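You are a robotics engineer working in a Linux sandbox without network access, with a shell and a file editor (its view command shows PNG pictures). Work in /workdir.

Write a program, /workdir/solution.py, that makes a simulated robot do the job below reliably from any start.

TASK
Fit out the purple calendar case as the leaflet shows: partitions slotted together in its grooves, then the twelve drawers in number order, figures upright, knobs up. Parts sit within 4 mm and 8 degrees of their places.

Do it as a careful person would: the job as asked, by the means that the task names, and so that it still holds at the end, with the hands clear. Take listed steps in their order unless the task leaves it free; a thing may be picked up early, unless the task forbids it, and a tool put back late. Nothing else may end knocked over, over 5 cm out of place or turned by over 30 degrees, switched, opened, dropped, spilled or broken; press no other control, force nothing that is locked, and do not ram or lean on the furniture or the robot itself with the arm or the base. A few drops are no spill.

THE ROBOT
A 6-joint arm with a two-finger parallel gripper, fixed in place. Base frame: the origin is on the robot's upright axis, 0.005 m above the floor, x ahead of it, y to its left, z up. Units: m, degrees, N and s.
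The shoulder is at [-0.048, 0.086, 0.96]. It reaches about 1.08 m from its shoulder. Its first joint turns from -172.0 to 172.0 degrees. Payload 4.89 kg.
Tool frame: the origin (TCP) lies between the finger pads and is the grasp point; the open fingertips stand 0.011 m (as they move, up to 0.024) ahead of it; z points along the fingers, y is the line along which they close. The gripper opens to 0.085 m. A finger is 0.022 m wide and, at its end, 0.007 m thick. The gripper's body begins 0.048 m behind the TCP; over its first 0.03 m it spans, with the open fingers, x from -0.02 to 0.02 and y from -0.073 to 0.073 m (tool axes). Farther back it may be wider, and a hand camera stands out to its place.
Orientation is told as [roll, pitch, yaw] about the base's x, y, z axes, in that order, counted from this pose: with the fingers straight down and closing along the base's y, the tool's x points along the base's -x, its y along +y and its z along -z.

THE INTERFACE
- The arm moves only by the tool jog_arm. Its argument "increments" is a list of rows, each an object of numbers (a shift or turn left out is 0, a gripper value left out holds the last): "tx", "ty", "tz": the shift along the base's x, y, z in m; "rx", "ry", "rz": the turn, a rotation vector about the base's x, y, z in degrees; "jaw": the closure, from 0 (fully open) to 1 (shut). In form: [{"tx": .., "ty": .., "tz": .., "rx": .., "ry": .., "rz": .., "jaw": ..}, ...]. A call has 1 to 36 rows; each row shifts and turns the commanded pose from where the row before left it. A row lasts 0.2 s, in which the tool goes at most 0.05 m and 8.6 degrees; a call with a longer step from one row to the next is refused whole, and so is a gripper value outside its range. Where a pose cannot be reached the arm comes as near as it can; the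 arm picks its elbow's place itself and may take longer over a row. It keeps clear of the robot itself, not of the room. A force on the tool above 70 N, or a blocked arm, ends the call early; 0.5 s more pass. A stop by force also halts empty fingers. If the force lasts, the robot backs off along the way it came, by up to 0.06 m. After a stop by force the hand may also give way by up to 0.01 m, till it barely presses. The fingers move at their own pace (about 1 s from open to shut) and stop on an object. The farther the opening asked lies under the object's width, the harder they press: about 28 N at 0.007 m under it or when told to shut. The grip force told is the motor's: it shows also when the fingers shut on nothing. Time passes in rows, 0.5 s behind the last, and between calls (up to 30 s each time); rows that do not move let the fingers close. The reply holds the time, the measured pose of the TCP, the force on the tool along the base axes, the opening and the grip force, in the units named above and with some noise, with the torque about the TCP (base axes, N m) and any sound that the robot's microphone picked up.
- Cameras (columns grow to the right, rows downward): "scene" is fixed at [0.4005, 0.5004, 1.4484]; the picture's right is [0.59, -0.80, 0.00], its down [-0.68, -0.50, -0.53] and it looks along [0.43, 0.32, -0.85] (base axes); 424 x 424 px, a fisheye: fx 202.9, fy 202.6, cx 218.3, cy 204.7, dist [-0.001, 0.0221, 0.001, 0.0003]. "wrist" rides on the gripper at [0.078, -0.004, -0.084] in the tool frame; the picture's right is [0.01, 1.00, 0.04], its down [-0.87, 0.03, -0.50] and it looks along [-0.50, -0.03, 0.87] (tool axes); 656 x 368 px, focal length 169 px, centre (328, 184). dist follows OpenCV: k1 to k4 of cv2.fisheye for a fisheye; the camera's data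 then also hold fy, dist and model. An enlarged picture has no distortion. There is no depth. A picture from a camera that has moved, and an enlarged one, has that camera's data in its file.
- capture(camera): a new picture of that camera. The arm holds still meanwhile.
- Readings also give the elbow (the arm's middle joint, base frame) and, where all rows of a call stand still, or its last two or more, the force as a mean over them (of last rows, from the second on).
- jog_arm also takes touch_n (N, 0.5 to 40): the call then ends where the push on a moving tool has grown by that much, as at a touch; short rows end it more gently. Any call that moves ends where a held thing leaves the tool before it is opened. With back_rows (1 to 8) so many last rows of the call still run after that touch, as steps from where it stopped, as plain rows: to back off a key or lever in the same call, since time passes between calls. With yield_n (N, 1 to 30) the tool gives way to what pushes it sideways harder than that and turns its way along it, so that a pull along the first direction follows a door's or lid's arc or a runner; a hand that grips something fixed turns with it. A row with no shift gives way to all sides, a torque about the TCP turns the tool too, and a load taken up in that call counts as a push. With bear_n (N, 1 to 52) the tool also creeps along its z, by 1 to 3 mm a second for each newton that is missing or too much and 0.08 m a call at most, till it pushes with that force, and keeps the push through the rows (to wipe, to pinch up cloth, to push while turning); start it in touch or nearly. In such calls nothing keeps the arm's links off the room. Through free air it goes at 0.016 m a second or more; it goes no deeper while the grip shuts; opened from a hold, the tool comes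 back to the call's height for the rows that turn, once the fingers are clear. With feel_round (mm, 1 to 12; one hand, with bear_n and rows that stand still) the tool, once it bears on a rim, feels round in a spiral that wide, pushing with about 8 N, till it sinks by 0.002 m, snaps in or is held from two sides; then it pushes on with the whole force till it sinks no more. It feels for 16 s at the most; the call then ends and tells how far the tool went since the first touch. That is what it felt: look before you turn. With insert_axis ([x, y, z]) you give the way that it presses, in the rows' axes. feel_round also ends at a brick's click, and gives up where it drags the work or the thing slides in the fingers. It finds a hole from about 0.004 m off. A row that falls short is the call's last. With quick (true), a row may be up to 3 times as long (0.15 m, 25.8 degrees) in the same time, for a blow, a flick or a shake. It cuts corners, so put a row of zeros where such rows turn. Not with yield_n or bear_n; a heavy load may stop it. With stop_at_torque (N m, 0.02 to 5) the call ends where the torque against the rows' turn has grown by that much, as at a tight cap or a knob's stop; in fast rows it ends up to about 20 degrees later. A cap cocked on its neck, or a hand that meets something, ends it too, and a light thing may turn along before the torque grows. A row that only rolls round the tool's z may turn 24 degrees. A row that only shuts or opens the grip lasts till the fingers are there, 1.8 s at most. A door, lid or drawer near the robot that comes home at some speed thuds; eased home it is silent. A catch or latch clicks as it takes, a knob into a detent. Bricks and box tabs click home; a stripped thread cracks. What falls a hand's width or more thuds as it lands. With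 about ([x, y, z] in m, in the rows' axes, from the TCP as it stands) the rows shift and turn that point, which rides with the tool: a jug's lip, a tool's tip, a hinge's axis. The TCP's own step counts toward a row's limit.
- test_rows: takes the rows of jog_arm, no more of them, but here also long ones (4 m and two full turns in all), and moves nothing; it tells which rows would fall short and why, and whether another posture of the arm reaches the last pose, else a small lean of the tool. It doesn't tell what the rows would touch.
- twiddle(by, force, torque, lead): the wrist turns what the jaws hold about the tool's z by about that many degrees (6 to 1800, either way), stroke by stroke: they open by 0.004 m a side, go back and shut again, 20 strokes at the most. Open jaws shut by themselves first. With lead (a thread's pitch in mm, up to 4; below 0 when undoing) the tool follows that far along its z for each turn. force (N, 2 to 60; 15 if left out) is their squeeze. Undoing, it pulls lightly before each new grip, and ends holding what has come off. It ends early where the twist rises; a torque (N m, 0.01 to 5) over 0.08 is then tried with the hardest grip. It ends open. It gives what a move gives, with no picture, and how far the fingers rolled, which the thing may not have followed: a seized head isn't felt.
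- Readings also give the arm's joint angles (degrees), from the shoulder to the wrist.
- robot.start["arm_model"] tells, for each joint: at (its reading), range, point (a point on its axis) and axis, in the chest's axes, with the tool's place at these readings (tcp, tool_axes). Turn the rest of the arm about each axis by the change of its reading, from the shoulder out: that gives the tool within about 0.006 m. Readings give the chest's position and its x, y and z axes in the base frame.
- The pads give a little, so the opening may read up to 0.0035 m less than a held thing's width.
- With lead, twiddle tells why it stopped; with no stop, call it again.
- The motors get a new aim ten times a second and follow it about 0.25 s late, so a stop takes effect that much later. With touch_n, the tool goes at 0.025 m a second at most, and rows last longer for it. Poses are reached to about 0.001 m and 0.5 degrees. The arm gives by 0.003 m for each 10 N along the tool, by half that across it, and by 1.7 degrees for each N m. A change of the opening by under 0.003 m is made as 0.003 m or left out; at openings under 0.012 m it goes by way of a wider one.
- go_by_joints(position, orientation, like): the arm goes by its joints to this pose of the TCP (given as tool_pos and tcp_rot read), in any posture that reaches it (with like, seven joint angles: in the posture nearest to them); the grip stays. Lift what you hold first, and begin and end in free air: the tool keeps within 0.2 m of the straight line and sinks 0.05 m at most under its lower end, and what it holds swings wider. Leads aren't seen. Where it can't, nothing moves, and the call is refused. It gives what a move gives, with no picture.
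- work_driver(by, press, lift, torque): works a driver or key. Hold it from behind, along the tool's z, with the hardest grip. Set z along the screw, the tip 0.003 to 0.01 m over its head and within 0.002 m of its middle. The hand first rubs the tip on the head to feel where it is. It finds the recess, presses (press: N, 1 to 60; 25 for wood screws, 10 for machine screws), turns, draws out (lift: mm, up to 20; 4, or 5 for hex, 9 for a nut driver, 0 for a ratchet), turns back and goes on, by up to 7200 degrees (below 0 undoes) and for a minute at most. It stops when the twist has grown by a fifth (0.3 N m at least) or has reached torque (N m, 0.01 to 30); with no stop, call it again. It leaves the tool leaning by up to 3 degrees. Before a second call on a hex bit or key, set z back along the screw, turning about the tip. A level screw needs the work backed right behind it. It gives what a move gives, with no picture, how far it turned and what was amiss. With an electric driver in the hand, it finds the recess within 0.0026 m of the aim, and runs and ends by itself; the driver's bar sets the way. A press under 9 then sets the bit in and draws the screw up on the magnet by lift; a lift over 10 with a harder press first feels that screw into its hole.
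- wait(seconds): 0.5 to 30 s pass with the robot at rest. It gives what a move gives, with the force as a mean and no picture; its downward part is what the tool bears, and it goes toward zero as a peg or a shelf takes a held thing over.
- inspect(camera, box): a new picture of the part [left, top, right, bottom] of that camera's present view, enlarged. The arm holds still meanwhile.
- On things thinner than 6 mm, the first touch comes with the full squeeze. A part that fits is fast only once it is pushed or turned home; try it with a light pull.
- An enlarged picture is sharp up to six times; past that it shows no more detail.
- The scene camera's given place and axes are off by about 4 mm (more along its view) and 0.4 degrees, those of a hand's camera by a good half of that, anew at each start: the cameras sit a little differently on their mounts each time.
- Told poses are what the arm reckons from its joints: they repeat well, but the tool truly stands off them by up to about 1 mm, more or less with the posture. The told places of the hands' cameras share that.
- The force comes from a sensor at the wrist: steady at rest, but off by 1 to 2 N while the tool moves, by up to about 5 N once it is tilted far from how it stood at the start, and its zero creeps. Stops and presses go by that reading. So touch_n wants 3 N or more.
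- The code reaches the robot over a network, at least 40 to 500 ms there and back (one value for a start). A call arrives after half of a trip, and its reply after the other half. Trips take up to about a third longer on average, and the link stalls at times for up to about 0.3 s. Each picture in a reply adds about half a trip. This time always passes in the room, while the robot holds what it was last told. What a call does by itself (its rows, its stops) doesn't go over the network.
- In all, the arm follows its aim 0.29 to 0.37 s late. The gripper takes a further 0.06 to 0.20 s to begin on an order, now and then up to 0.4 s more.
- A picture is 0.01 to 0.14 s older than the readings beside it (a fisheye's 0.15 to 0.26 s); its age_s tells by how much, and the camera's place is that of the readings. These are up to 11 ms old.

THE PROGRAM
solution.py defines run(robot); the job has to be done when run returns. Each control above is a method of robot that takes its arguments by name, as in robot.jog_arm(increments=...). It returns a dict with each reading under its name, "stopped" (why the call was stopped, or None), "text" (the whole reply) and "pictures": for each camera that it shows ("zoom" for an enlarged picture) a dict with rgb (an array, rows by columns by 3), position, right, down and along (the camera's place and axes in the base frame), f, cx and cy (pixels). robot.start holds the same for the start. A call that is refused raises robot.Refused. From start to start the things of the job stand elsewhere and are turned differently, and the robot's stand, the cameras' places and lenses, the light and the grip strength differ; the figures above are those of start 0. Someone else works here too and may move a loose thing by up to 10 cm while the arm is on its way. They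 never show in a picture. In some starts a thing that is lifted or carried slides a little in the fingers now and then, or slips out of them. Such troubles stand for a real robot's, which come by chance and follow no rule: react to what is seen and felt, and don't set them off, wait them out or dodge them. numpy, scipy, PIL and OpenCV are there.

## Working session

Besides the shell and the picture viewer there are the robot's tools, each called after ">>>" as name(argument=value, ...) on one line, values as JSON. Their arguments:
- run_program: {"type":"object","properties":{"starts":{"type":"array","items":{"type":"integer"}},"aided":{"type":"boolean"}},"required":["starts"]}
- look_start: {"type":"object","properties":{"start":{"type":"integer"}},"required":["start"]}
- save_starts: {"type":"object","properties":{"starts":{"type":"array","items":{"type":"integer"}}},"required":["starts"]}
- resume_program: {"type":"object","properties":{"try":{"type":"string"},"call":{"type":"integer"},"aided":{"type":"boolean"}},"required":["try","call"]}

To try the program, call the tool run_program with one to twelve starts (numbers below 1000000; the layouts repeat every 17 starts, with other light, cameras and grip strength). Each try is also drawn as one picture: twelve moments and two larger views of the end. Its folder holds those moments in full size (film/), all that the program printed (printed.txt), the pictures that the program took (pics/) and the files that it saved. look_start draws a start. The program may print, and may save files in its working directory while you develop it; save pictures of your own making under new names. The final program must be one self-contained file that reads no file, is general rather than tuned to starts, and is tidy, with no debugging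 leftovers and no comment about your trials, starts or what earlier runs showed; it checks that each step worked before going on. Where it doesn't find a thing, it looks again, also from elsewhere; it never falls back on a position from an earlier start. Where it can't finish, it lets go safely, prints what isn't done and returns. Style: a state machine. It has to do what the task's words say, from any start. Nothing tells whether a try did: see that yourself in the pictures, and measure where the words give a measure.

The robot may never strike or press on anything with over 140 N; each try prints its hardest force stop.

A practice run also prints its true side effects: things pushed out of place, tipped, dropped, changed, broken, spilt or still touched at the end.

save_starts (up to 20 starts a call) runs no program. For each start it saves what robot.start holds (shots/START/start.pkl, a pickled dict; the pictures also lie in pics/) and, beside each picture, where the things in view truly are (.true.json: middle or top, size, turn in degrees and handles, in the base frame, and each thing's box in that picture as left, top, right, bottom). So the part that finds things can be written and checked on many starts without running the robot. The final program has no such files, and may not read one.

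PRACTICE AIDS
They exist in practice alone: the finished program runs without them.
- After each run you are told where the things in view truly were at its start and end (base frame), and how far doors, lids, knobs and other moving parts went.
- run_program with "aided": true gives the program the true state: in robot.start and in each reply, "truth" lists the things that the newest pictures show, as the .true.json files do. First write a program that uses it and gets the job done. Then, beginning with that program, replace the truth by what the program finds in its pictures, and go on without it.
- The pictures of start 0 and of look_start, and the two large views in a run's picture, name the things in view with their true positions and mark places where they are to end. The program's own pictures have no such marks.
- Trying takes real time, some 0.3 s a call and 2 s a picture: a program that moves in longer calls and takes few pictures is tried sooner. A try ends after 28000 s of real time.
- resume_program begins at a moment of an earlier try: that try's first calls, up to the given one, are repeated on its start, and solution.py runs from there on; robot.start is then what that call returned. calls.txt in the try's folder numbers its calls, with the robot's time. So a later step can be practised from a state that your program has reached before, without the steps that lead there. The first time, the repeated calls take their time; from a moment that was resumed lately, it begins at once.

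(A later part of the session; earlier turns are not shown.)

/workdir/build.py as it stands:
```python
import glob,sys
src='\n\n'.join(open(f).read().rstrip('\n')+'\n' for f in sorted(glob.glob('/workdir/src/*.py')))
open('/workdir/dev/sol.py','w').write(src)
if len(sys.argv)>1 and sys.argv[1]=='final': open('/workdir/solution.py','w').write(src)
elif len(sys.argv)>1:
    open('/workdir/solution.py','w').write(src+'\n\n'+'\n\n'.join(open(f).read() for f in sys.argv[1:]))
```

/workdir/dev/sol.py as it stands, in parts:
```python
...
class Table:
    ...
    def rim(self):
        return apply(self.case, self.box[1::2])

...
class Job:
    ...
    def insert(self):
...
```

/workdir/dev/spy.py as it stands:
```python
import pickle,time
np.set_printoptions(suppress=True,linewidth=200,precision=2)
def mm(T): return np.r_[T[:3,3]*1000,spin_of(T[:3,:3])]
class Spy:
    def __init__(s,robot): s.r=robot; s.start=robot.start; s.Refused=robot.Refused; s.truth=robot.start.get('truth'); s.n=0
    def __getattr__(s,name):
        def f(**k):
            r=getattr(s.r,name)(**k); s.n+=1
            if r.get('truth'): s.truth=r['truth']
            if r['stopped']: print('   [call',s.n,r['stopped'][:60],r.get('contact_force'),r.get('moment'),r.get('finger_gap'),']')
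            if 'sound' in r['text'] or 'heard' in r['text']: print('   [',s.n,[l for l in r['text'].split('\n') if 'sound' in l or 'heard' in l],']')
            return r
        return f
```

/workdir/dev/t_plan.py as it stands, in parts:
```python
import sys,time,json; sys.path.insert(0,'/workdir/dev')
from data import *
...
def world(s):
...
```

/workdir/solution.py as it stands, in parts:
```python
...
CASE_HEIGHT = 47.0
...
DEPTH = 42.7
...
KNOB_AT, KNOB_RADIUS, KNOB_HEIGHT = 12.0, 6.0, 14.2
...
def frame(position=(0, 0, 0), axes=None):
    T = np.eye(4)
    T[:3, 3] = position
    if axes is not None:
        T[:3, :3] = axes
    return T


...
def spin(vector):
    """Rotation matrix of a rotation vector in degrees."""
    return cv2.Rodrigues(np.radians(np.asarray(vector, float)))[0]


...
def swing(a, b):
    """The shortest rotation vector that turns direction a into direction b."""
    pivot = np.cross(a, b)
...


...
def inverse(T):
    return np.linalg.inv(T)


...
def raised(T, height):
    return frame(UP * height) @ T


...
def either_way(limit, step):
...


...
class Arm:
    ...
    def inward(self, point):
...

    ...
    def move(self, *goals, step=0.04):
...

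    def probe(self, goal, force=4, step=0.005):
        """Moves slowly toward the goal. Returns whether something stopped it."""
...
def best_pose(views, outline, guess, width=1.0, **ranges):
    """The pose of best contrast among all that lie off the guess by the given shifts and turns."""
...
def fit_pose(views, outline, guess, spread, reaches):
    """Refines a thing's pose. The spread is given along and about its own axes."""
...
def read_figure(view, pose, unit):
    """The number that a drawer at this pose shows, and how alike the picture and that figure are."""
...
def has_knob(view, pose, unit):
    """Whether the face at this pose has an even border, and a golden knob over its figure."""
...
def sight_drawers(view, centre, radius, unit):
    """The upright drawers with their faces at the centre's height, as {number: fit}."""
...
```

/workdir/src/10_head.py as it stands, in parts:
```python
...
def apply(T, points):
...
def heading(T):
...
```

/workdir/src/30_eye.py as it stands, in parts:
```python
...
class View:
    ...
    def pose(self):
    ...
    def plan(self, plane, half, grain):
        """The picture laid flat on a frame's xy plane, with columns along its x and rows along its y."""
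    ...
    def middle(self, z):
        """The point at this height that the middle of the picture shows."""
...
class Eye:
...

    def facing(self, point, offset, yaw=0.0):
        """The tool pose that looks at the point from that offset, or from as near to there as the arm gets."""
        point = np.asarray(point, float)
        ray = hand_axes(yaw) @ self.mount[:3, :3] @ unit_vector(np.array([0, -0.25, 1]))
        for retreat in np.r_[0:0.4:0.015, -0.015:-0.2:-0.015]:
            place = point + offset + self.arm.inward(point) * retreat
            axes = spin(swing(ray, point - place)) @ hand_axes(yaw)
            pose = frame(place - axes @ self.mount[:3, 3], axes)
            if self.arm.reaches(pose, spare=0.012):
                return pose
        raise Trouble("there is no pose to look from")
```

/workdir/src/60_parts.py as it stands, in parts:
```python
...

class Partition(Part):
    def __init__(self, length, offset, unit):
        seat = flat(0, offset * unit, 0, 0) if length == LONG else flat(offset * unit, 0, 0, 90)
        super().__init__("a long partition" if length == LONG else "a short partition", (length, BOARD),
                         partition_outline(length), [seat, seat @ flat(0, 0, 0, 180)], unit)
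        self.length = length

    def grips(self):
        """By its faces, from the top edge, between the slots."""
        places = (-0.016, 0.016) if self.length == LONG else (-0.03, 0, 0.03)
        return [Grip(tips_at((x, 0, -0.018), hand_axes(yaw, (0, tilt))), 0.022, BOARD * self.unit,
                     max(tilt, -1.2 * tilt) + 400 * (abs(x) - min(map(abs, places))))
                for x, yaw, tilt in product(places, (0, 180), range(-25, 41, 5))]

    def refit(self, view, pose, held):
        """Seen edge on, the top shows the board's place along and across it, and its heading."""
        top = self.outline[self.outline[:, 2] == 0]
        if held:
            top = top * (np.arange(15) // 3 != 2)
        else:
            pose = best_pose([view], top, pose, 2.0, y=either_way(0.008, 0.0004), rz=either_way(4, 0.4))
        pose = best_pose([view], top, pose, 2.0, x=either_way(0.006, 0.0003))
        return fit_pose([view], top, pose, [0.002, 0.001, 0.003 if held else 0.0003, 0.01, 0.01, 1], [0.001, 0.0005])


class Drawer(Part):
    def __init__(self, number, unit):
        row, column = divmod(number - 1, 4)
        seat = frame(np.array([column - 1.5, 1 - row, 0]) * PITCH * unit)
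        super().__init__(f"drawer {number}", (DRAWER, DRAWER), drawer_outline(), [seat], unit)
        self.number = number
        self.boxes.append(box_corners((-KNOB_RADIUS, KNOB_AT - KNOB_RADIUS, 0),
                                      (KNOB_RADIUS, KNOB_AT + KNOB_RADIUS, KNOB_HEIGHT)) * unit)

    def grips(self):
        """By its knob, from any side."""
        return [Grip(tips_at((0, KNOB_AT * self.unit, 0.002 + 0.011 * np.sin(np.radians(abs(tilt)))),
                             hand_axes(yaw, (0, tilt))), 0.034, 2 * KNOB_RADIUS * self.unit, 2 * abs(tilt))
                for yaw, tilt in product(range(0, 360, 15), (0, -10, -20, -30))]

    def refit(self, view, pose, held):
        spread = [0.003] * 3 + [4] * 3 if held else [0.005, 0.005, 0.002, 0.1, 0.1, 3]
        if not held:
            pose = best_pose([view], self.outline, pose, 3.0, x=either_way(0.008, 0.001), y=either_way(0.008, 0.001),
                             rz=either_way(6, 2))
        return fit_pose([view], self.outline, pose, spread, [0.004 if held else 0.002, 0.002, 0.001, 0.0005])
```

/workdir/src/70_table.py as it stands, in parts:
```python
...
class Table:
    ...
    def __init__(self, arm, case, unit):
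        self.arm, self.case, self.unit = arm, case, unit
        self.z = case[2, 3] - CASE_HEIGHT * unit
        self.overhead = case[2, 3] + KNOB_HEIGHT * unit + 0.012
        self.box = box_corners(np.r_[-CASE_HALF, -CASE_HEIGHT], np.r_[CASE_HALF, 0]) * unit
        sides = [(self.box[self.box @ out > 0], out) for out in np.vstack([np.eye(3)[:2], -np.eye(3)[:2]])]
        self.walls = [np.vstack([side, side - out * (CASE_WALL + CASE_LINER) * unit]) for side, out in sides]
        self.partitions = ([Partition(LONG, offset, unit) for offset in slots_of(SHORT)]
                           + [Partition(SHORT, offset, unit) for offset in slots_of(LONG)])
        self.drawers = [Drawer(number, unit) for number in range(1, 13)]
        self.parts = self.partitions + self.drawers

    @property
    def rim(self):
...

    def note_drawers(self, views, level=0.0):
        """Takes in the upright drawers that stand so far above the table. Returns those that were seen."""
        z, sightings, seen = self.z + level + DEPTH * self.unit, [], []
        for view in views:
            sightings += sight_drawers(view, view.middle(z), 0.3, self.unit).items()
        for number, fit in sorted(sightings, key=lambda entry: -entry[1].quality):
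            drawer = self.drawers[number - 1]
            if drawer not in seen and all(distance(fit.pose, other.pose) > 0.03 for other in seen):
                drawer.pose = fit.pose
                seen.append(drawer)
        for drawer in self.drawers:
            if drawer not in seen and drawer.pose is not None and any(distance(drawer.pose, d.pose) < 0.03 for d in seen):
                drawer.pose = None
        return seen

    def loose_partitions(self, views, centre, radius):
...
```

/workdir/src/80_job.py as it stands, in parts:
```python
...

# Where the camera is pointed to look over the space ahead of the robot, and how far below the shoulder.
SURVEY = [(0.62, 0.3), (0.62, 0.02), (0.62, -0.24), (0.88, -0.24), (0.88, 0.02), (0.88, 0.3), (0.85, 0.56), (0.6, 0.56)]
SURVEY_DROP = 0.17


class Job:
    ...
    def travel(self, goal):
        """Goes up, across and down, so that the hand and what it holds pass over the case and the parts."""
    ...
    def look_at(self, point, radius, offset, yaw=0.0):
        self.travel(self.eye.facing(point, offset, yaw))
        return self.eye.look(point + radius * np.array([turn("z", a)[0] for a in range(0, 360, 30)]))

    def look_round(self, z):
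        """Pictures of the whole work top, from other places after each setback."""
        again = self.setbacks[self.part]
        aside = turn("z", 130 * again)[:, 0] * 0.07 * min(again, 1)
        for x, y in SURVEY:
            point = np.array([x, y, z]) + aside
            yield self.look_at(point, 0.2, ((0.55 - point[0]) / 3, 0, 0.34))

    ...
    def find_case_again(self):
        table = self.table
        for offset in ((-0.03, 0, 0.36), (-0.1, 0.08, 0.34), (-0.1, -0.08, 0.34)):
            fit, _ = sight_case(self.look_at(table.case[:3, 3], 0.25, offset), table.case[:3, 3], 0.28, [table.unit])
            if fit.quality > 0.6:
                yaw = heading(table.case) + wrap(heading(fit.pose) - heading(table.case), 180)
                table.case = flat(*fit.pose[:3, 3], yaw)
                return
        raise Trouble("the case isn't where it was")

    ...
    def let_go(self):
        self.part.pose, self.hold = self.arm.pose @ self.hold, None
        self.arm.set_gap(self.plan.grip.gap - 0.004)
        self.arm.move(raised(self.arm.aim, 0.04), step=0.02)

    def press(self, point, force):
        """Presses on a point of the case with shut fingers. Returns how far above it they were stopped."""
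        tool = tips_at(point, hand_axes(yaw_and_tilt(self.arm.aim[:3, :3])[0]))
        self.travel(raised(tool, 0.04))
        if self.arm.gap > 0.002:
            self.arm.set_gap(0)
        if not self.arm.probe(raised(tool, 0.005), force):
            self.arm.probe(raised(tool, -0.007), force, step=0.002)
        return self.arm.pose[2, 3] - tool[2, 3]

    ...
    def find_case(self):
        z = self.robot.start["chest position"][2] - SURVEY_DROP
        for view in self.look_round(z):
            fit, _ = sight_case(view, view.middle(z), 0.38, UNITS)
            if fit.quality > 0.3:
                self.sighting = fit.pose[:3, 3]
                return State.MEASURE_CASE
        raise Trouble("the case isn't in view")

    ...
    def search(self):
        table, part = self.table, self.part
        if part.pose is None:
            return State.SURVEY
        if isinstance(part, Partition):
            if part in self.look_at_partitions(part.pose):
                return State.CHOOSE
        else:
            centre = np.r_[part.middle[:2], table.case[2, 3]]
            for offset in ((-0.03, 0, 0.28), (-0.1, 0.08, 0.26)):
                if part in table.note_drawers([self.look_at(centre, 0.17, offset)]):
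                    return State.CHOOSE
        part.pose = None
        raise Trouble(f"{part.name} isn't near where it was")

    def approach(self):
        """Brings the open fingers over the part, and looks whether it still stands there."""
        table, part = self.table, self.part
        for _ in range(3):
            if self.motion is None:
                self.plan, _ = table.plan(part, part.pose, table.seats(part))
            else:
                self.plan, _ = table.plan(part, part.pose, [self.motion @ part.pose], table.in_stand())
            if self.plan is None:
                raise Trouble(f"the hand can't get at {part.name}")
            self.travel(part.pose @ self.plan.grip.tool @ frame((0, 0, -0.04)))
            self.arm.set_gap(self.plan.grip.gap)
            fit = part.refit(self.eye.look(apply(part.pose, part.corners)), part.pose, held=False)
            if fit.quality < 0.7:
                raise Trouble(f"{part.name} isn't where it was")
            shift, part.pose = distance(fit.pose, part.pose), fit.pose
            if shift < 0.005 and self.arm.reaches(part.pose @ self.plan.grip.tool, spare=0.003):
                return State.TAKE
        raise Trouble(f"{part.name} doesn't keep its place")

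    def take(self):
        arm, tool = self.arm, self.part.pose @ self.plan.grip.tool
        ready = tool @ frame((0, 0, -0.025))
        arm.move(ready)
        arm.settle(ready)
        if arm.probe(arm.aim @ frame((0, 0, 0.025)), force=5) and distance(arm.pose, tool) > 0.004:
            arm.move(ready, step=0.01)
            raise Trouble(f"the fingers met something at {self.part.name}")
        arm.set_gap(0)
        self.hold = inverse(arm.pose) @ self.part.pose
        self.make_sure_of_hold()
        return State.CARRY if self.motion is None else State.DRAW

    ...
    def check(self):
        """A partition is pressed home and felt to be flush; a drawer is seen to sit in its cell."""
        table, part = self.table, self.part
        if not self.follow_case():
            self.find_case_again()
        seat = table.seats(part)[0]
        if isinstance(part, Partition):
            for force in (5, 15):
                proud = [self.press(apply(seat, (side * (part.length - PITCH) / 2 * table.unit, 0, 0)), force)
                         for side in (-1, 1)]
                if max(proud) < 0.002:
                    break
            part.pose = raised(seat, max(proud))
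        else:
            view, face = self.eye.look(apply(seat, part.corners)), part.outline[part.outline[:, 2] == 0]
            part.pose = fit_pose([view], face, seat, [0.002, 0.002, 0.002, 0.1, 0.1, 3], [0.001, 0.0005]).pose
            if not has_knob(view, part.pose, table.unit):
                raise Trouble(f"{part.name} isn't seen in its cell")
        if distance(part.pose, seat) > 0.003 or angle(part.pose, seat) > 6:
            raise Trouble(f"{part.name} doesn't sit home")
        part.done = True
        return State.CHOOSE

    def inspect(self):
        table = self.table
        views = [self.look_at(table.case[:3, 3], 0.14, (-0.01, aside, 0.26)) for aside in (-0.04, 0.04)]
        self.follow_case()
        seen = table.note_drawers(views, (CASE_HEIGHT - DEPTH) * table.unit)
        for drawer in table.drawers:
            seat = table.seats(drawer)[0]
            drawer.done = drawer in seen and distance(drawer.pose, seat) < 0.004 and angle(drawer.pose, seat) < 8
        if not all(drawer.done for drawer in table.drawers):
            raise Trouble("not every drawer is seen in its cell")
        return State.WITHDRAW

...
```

View /workdir/start0/pics/000_scene.png

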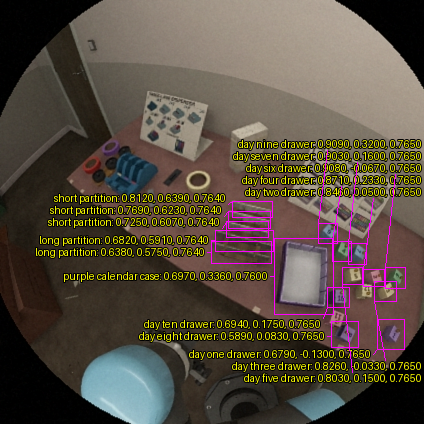

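```bash
cd /workdir && python3 build.py && cat > /tmp/lay.py <<'E'
import sys; sys.path.insert(0,'/workdir/dev')
from t_plan import *
ims=[]
for s in range(17):
    T=world(s)
    im=np.full((330,400,3),255,np.uint8)
    def px(p): return np.int32(np.c_[(0.85-p[:,1])*300,(1.25-p[:,0])*300])
    cv2.polylines(im,[px(T.rim[[0,1,3,2]])],True,(160,0,160),2)
    cv2.line(im,*map(tuple,px(apply(T.case,[(-.05,-.09,0),(.05,-.09,0)])).tolist()),(0,200,255),2)
    for p in T.parts:
        if p.pose is None: continue
        c=apply(p.pose,p.body[1::2][[0,1,3,2]]); cv2.polylines(im,[px(c)],True,(0,0,0),1)
        if isinstance(p,Drawer): cv2.putText(im,str(p.number),tuple((px(c).mean(0)+(-5,4)).astype(int).tolist()),0,0.35,(0,0,255))
    for y in (-0.2,0,0.2,0.4,0.6): cv2.line(im,*map(tuple,px(np.array([[0.3,y],[1.1,y]])).tolist()),(200,200,200),1)
    for x in (0.4,0.6,0.8,1.0): cv2.line(im,*map(tuple,px(np.array([[x,-0.3],[x,0.8]])).tolist()),(200,200,200),1)
    cv2.putText(im,str(s),(5,55),0,0.7,(255,0,0),2)
    ims.append(im[35:280])
    D=np.array([p.pose[:3,3] for p in T.drawers if p.pose is not None])
    print(s,'case',T.case[:3,3].round(2),round(heading(T.case)),'drawers x',D[:,0].min().round(2),D[:,0].max().round(2),'y',D[:,1].min().round(2),D[:,1].max().round(2),'tool',T.arm.pose[:3,3].round(2))
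ims.append(ims[0]*0)
cv2.imwrite('/tmp/lay.png',np.vstack([np.hstack(ims[i:i+3]) for i in range(0,18,3)]))
E
python3 /tmp/lay.py
```

```text
0 case [0.7  0.34 0.78] -157 drawers x 0.59 0.91 y -0.13 0.32 tool [0.3  0.52 0.99]
1 case [0.68 0.26 0.79] -103 drawers x 0.53 0.83 y -0.17 0.4 tool [0.25 0.37 1.04]
2 case [0.68 0.22 0.8 ] -174 drawers x 0.47 0.8 y -0.2 0.32 tool [ 0.47 -0.3   1.08]
3 case [0.69 0.12 0.78] -99 drawers x 0.5 0.98 y -0.32 0.21 tool [0.35 0.39 1.01]
4 case [0.75 0.15 0.79] -175 drawers x 0.48 0.82 y -0.37 0.07 tool [0.4  0.32 1.04]
5 case [0.72 0.32 0.78] -89 drawers x 0.56 1.02 y -0.15 0.35 tool [0.51 0.1  1.06]
6 case [0.6  0.26 0.8 ] -69 drawers x 0.47 0.87 y -0.2 0.37 tool [0.27 0.35 1.1 ]
7 case [0.74 0.24 0.79] -98 drawers x 0.58 0.98 y -0.26 0.32 tool [0.39 0.21 1.09]
8 case [0.75 0.23 0.78] -171 drawers x 0.52 0.83 y -0.18 0.12 tool [ 0.56 -0.07  1.03]
9 case [0.7  0.07 0.78] -112 drawers x 0.5 0.82 y -0.39 0.07 tool [ 0.49 -0.28  1.05]
10 case [0.69 0.28 0.8 ] 118 drawers x 0.67 0.99 y -0.15 0.28 tool [0.55 0.12 1.04]
11 case [0.73 0.3  0.8 ] -85 drawers x 0.59 0.98 y -0.13 0.18 tool [0.53 0.17 1.05]
12 case [0.7  0.1  0.79] -104 drawers x 0.51 0.98 y -0.38 0.12 tool [0.56 0.05 1.01]
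13 case [0.72 0.31 0.8 ] -81 drawers x 0.56 0.95 y -0.14 0.31 tool [0.52 0.19 1.06]
14 case [0.8  0.25 0.78] -104 drawers x 0.6 0.96 y -0.18 0.3 tool [ 0.42 -0.08  1.08]
15 case [0.68 0.18 0.79] -87 drawers x 0.54 0.92 y -0.24 0.13 tool [ 0.63 -0.12  1.03]
16 case [0.74 0.32 0.79] -77 drawers x 0.6 0.93 y -0.14 0.4 tool [0.41 0.31 1.05]
```

View /tmp/lay.png

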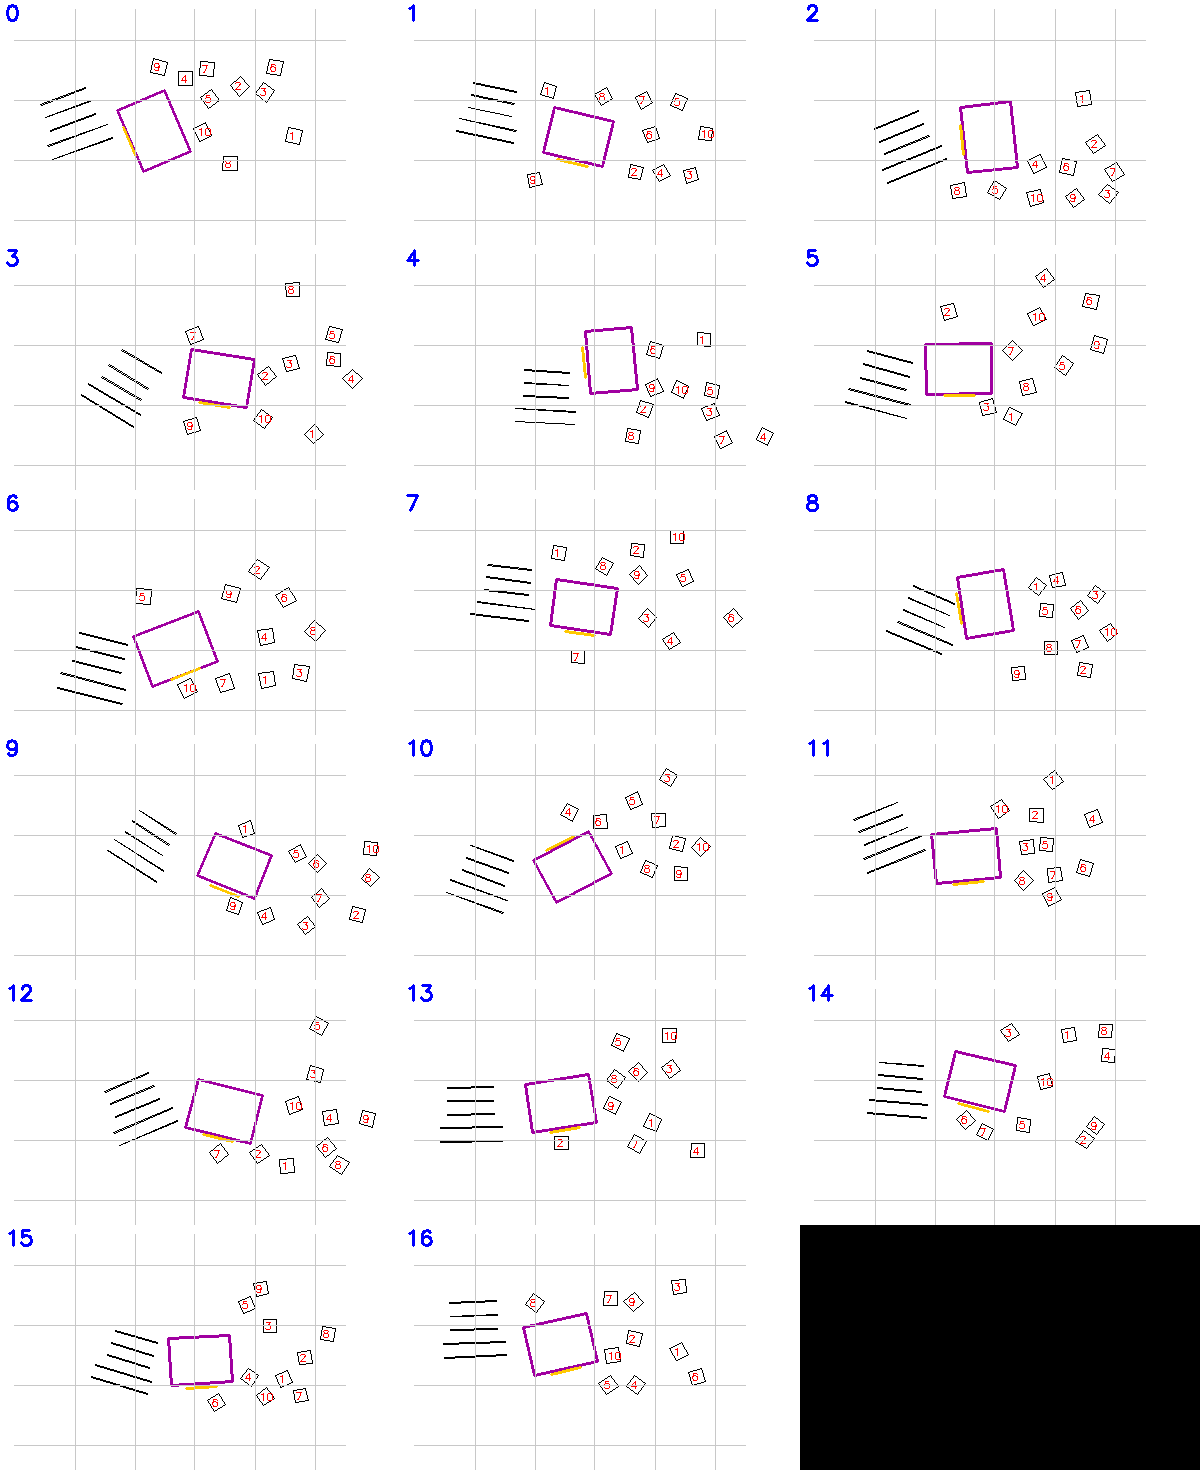

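```bash
cd /workdir && python3 - <<'E'
import re
def sub(f,a,b):
    s=open(f).read(); assert s.count(a)==1,(f,a,s.count(a)); open(f,'w').write(s.replace(a,b))
J='src/80_job.py'
sub(J,'''# Where the camera is pointed to look over the space ahead of the robot, and how far below the shoulder.
SURVEY = [(0.62, 0.3), (0.62, 0.02), (0.62, -0.24), (0.88, -0.24), (0.88, 0.02), (0.88, 0.3), (0.85, 0.56), (0.6, 0.56)]
SURVEY_DROP = 0.17
''','''# Where the camera is pointed to look over the work top: so far ahead, and so far left of a line.
SURVEY = [(0.62, 0), (0.62, -0.24), (0.88, -0.24), (0.62, -0.48), (0.88, -0.48), (0.88, 0), (0.85, 0.28), (0.6, 0.28)]
''')
sub(J,'''        self.travel(self.eye.facing(point, offset, yaw))
''','''        """The elbow stands out to the right, so the camera goes no farther that way than parts were seen."""
        place = point + offset
        place[1] = max(place[1], self.table.rightmost if self.table else 0.0)
        self.travel(self.eye.facing(point, place, yaw))
''')
sub(J,'''    def look_round(self, z):''','''    def look_round(self, line, z):''')
sub(J,"point = np.array([x, y, z]) + aside","point = np.array([x, line + y, z]) + aside")
sub(J,'''        z = self.robot.start["chest position"][2] - SURVEY_DROP
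        for view in self.look_round(z):''','''        z = self.robot.start["chest position"][2] - 0.17
        for view in self.look_round(0.25, z):''')
sub(J,'''        table = self.table
        views = list(self.look_round(table.case[2, 3]))
        table.note_drawers(views)
        poses = [pose for pose, _ in table.loose_partitions(views, np.mean(SURVEY, axis=0), 0.7)]
''','''        table, views, sightings = self.table, [], []
        for view in self.look_round(*table.case[1:3, 3]):
            views.append(view)
            sightings += table.upright_drawers(view)
            table.note_drawers(sightings)
        poses = [pose for pose, _ in table.loose_partitions(views, table.case[:3, 3], 0.7)]
''')
sub(J,"if part in table.note_drawers([self.look_at(centre, 0.17, offset)]):","if part in table.note_drawers(table.upright_drawers(self.look_at(centre, 0.17, offset))):")
sub(J,"        seen = table.note_drawers(views, (CASE_HEIGHT - DEPTH) * table.unit)\n","        seen = table.note_drawers([entry for view in views for entry in table.upright_drawers(view, table.case[2, 3])])\n")
sub(J,"self.arm.move(raised(self.arm.aim, 0.04), step=0.02)","self.arm.move(raised(self.arm.aim, 0.055), step=0.02)")
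sub(J,"self.travel(raised(tool, 0.04))\n","self.travel(raised(tool, DEPTH * self.table.unit + 0.012))\n")
sub(J,"        if not self.arm.probe(raised(tool, 0.005), force):","        if not self.arm.probe(raised(tool, 0.005), force):")
sub(J,"self.travel(part.pose @ self.plan.grip.tool @ frame((0, 0, -0.04)))","self.travel(part.pose @ self.plan.grip.tool @ frame((0, 0, -part.standoff)))")
sub(J,'''        self.hold = inverse(arm.pose) @ self.part.pose
''','''        self.hold = self.part.gripped(inverse(arm.pose) @ self.part.pose)
''')
sub(J,'''                if max(proud) < 0.002:
                    break
            part.pose = raised(seat, max(proud))''','''                if max(proud) < 0.001:
                    break
            part.pose = raised(seat, max(proud, key=abs))''')
sub(J,"if not has_knob(view, part.pose, table.unit):","if read_figure(view, part.pose, table.unit)[1] < 0.6 and not has_knob(view, part.pose, table.unit):")
E_='src/30_eye.py'
sub(E_,'''    def facing(self, point, offset, yaw=0.0):
        """The tool pose that looks at the point from that offset, or from as near to there as the arm gets."""
        point = np.asarray(point, float)
''','''    def facing(self, point, wanted, yaw):
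        """The tool pose that looks at the point from the wanted place, or from as near to it as the arm gets."""
''')
sub(E_,"place = point + offset + self.arm.inward(point) * retreat","place = wanted + self.arm.inward(point) * retreat")
T='src/70_table.py'
sub(T,'''    def note_drawers(self, views, level=0.0):
        """Takes in the upright drawers that stand so far above the table. Returns those that were seen."""
        z, sightings, seen = self.z + level + DEPTH * self.unit, [], []
        for view in views:
            sightings += sight_drawers(view, view.middle(z), 0.3, self.unit).items()
''','''    def upright_drawers(self, view, z=None):
        """The drawers that stand on the table, or have their faces at this height, as (number, fit)."""
        return list(sight_drawers(view, view.middle(z or self.z + DEPTH * self.unit), 0.3, self.unit).items())

    def note_drawers(self, sightings):
        """Takes in the best sighting of each drawer and each place. Returns the drawers that were seen."""
        seen = []
''')
sub(T,'''                drawer.pose = fit.pose
                seen.append(drawer)
''','''                drawer.pose = fit.pose
                self.rightmost = min(self.rightmost, fit.pose[1, 3] + 0.04)
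                seen.append(drawer)
''')
sub(T,"        self.parts = self.partitions + self.drawers\n","        self.parts = self.partitions + self.drawers\n        self.rightmost = 0.0\n")
P='src/60_parts.py'
sub(P,'''class Partition(Part):
''','''class Partition(Part):
    standoff = 0.07

''')
sub(P,'''class Drawer(Part):
''','''class Drawer(Part):
    standoff = 0.045

''')
sub(P,'''        if held:
            top = top * (np.arange(15) // 3 != 2)
        else:
            pose = best_pose([view], top, pose, 2.0, y=either_way(0.008, 0.0004), rz=either_way(4, 0.4))
        pose = best_pose([view], top, pose, 2.0, x=either_way(0.006, 0.0003))
        return fit_pose([view], top, pose, [0.002, 0.001, 0.003 if held else 0.0003, 0.01, 0.01, 1], [0.001, 0.0005])
''','''        if held:
            return fit_pose([view], top * (np.arange(15) // 3 != 2), pose, [1e-6, 0.001, 1e-6, 0.001, 0.001, 1], [0.001, 0.0005])
        pose = best_pose([view], top, pose, 2.0, y=either_way(0.008, 0.0004), rz=either_way(4, 0.4))
        pose = best_pose([view], top, pose, 2.0, x=either_way(0.006, 0.0003))
        return fit_pose([view], top, pose, [0.002, 0.001, 0.0003, 0.01, 0.01, 1], [0.001, 0.0005])

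    def gripped(self, hold):
        """The fingers set the board square between them."""
        axes = spin(swing(hold[:3, 1], np.array([0, np.sign(hold[1, 1]), 0]))) @ hold[:3, :3]
        return frame(hold[:3, 3] * (1, 0, 1), axes)
''')
s=open(P).read()
s+='''
    def gripped(self, hold):
        """The fingers bring the knob to their middle."""
        return frame((0, -apply(hold, (0, KNOB_AT * self.unit, 0.008))[1], 0)) @ hold
'''
open(P,'w').write(s)
E
python3 build.py dev/spy.py dev/trace.py && python3 -c "import ast;ast.parse(open('/workdir/solution.py').read())"; nproc; grep -h refit runs/012_start112/printed.txt | head -30
```

```text
2
   refit False 0.93 [ 0.48  0.24  0.01 -0.    0.    0.01]
   refit True 0.76 [ 0.22  0.09 -0.47  0.   -0.   -0.17]
   refit False 0.82 [ 0.12  0.28  0.01 -0.    0.   -0.07]
   refit True 0.8 [ 0.16  0.05  0.3  -0.    0.    0.02]
   refit False 0.88 [ 0.22  0.01  0.02 -0.   -0.   -0.06]
   refit True 0.29 [-1.73 -0.02  0.44 -0.    0.   -0.02]
   refit False 0.89 [-0.62  0.54  0.02 -0.   -0.   -0.04]
   refit True 0.76 [-2.8   0.04 -0.76  0.   -0.   -0.25]
   refit True 0.69 [-3.   -0.03 -0.83  0.   -0.   -0.05]
   refit True 0.69 [ 0.41 -0.03 -0.63  0.   -0.   -0.04]
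   refit True 0.67 [ 1.76 -0.01 -0.53  0.   -0.   -0.04]
   refit True 0.63 [ 4.08 -0.06 -0.42  0.   -0.   -0.05]
   refit False 0.77 [ 0.02  0.31  0.   -0.    0.   -0.11]
   refit True 0.66 [-0.85 -0.11 -0.65  0.   -0.    0.06]
   refit False 0.9 [-0.5   0.1  -0.42  0.01  0.04  0.08]
   refit True 0.95 [ 0.13  0.11  0.   -0.03 -0.04  0.14]
   refit False 0.98 [ 0.06 -0.71 -0.46 -0.08  0.01 -0.34]
   refit True 0.78 [-0.28  0.82 -0.07 -1.64 -0.59  0.51]
   refit False 0.99 [ 0.27 -0.68 -0.31 -0.09  0.01 -0.68]
   refit True 0.88 [-0.59  1.28  0.45 -2.47 -0.49  0.63]
```

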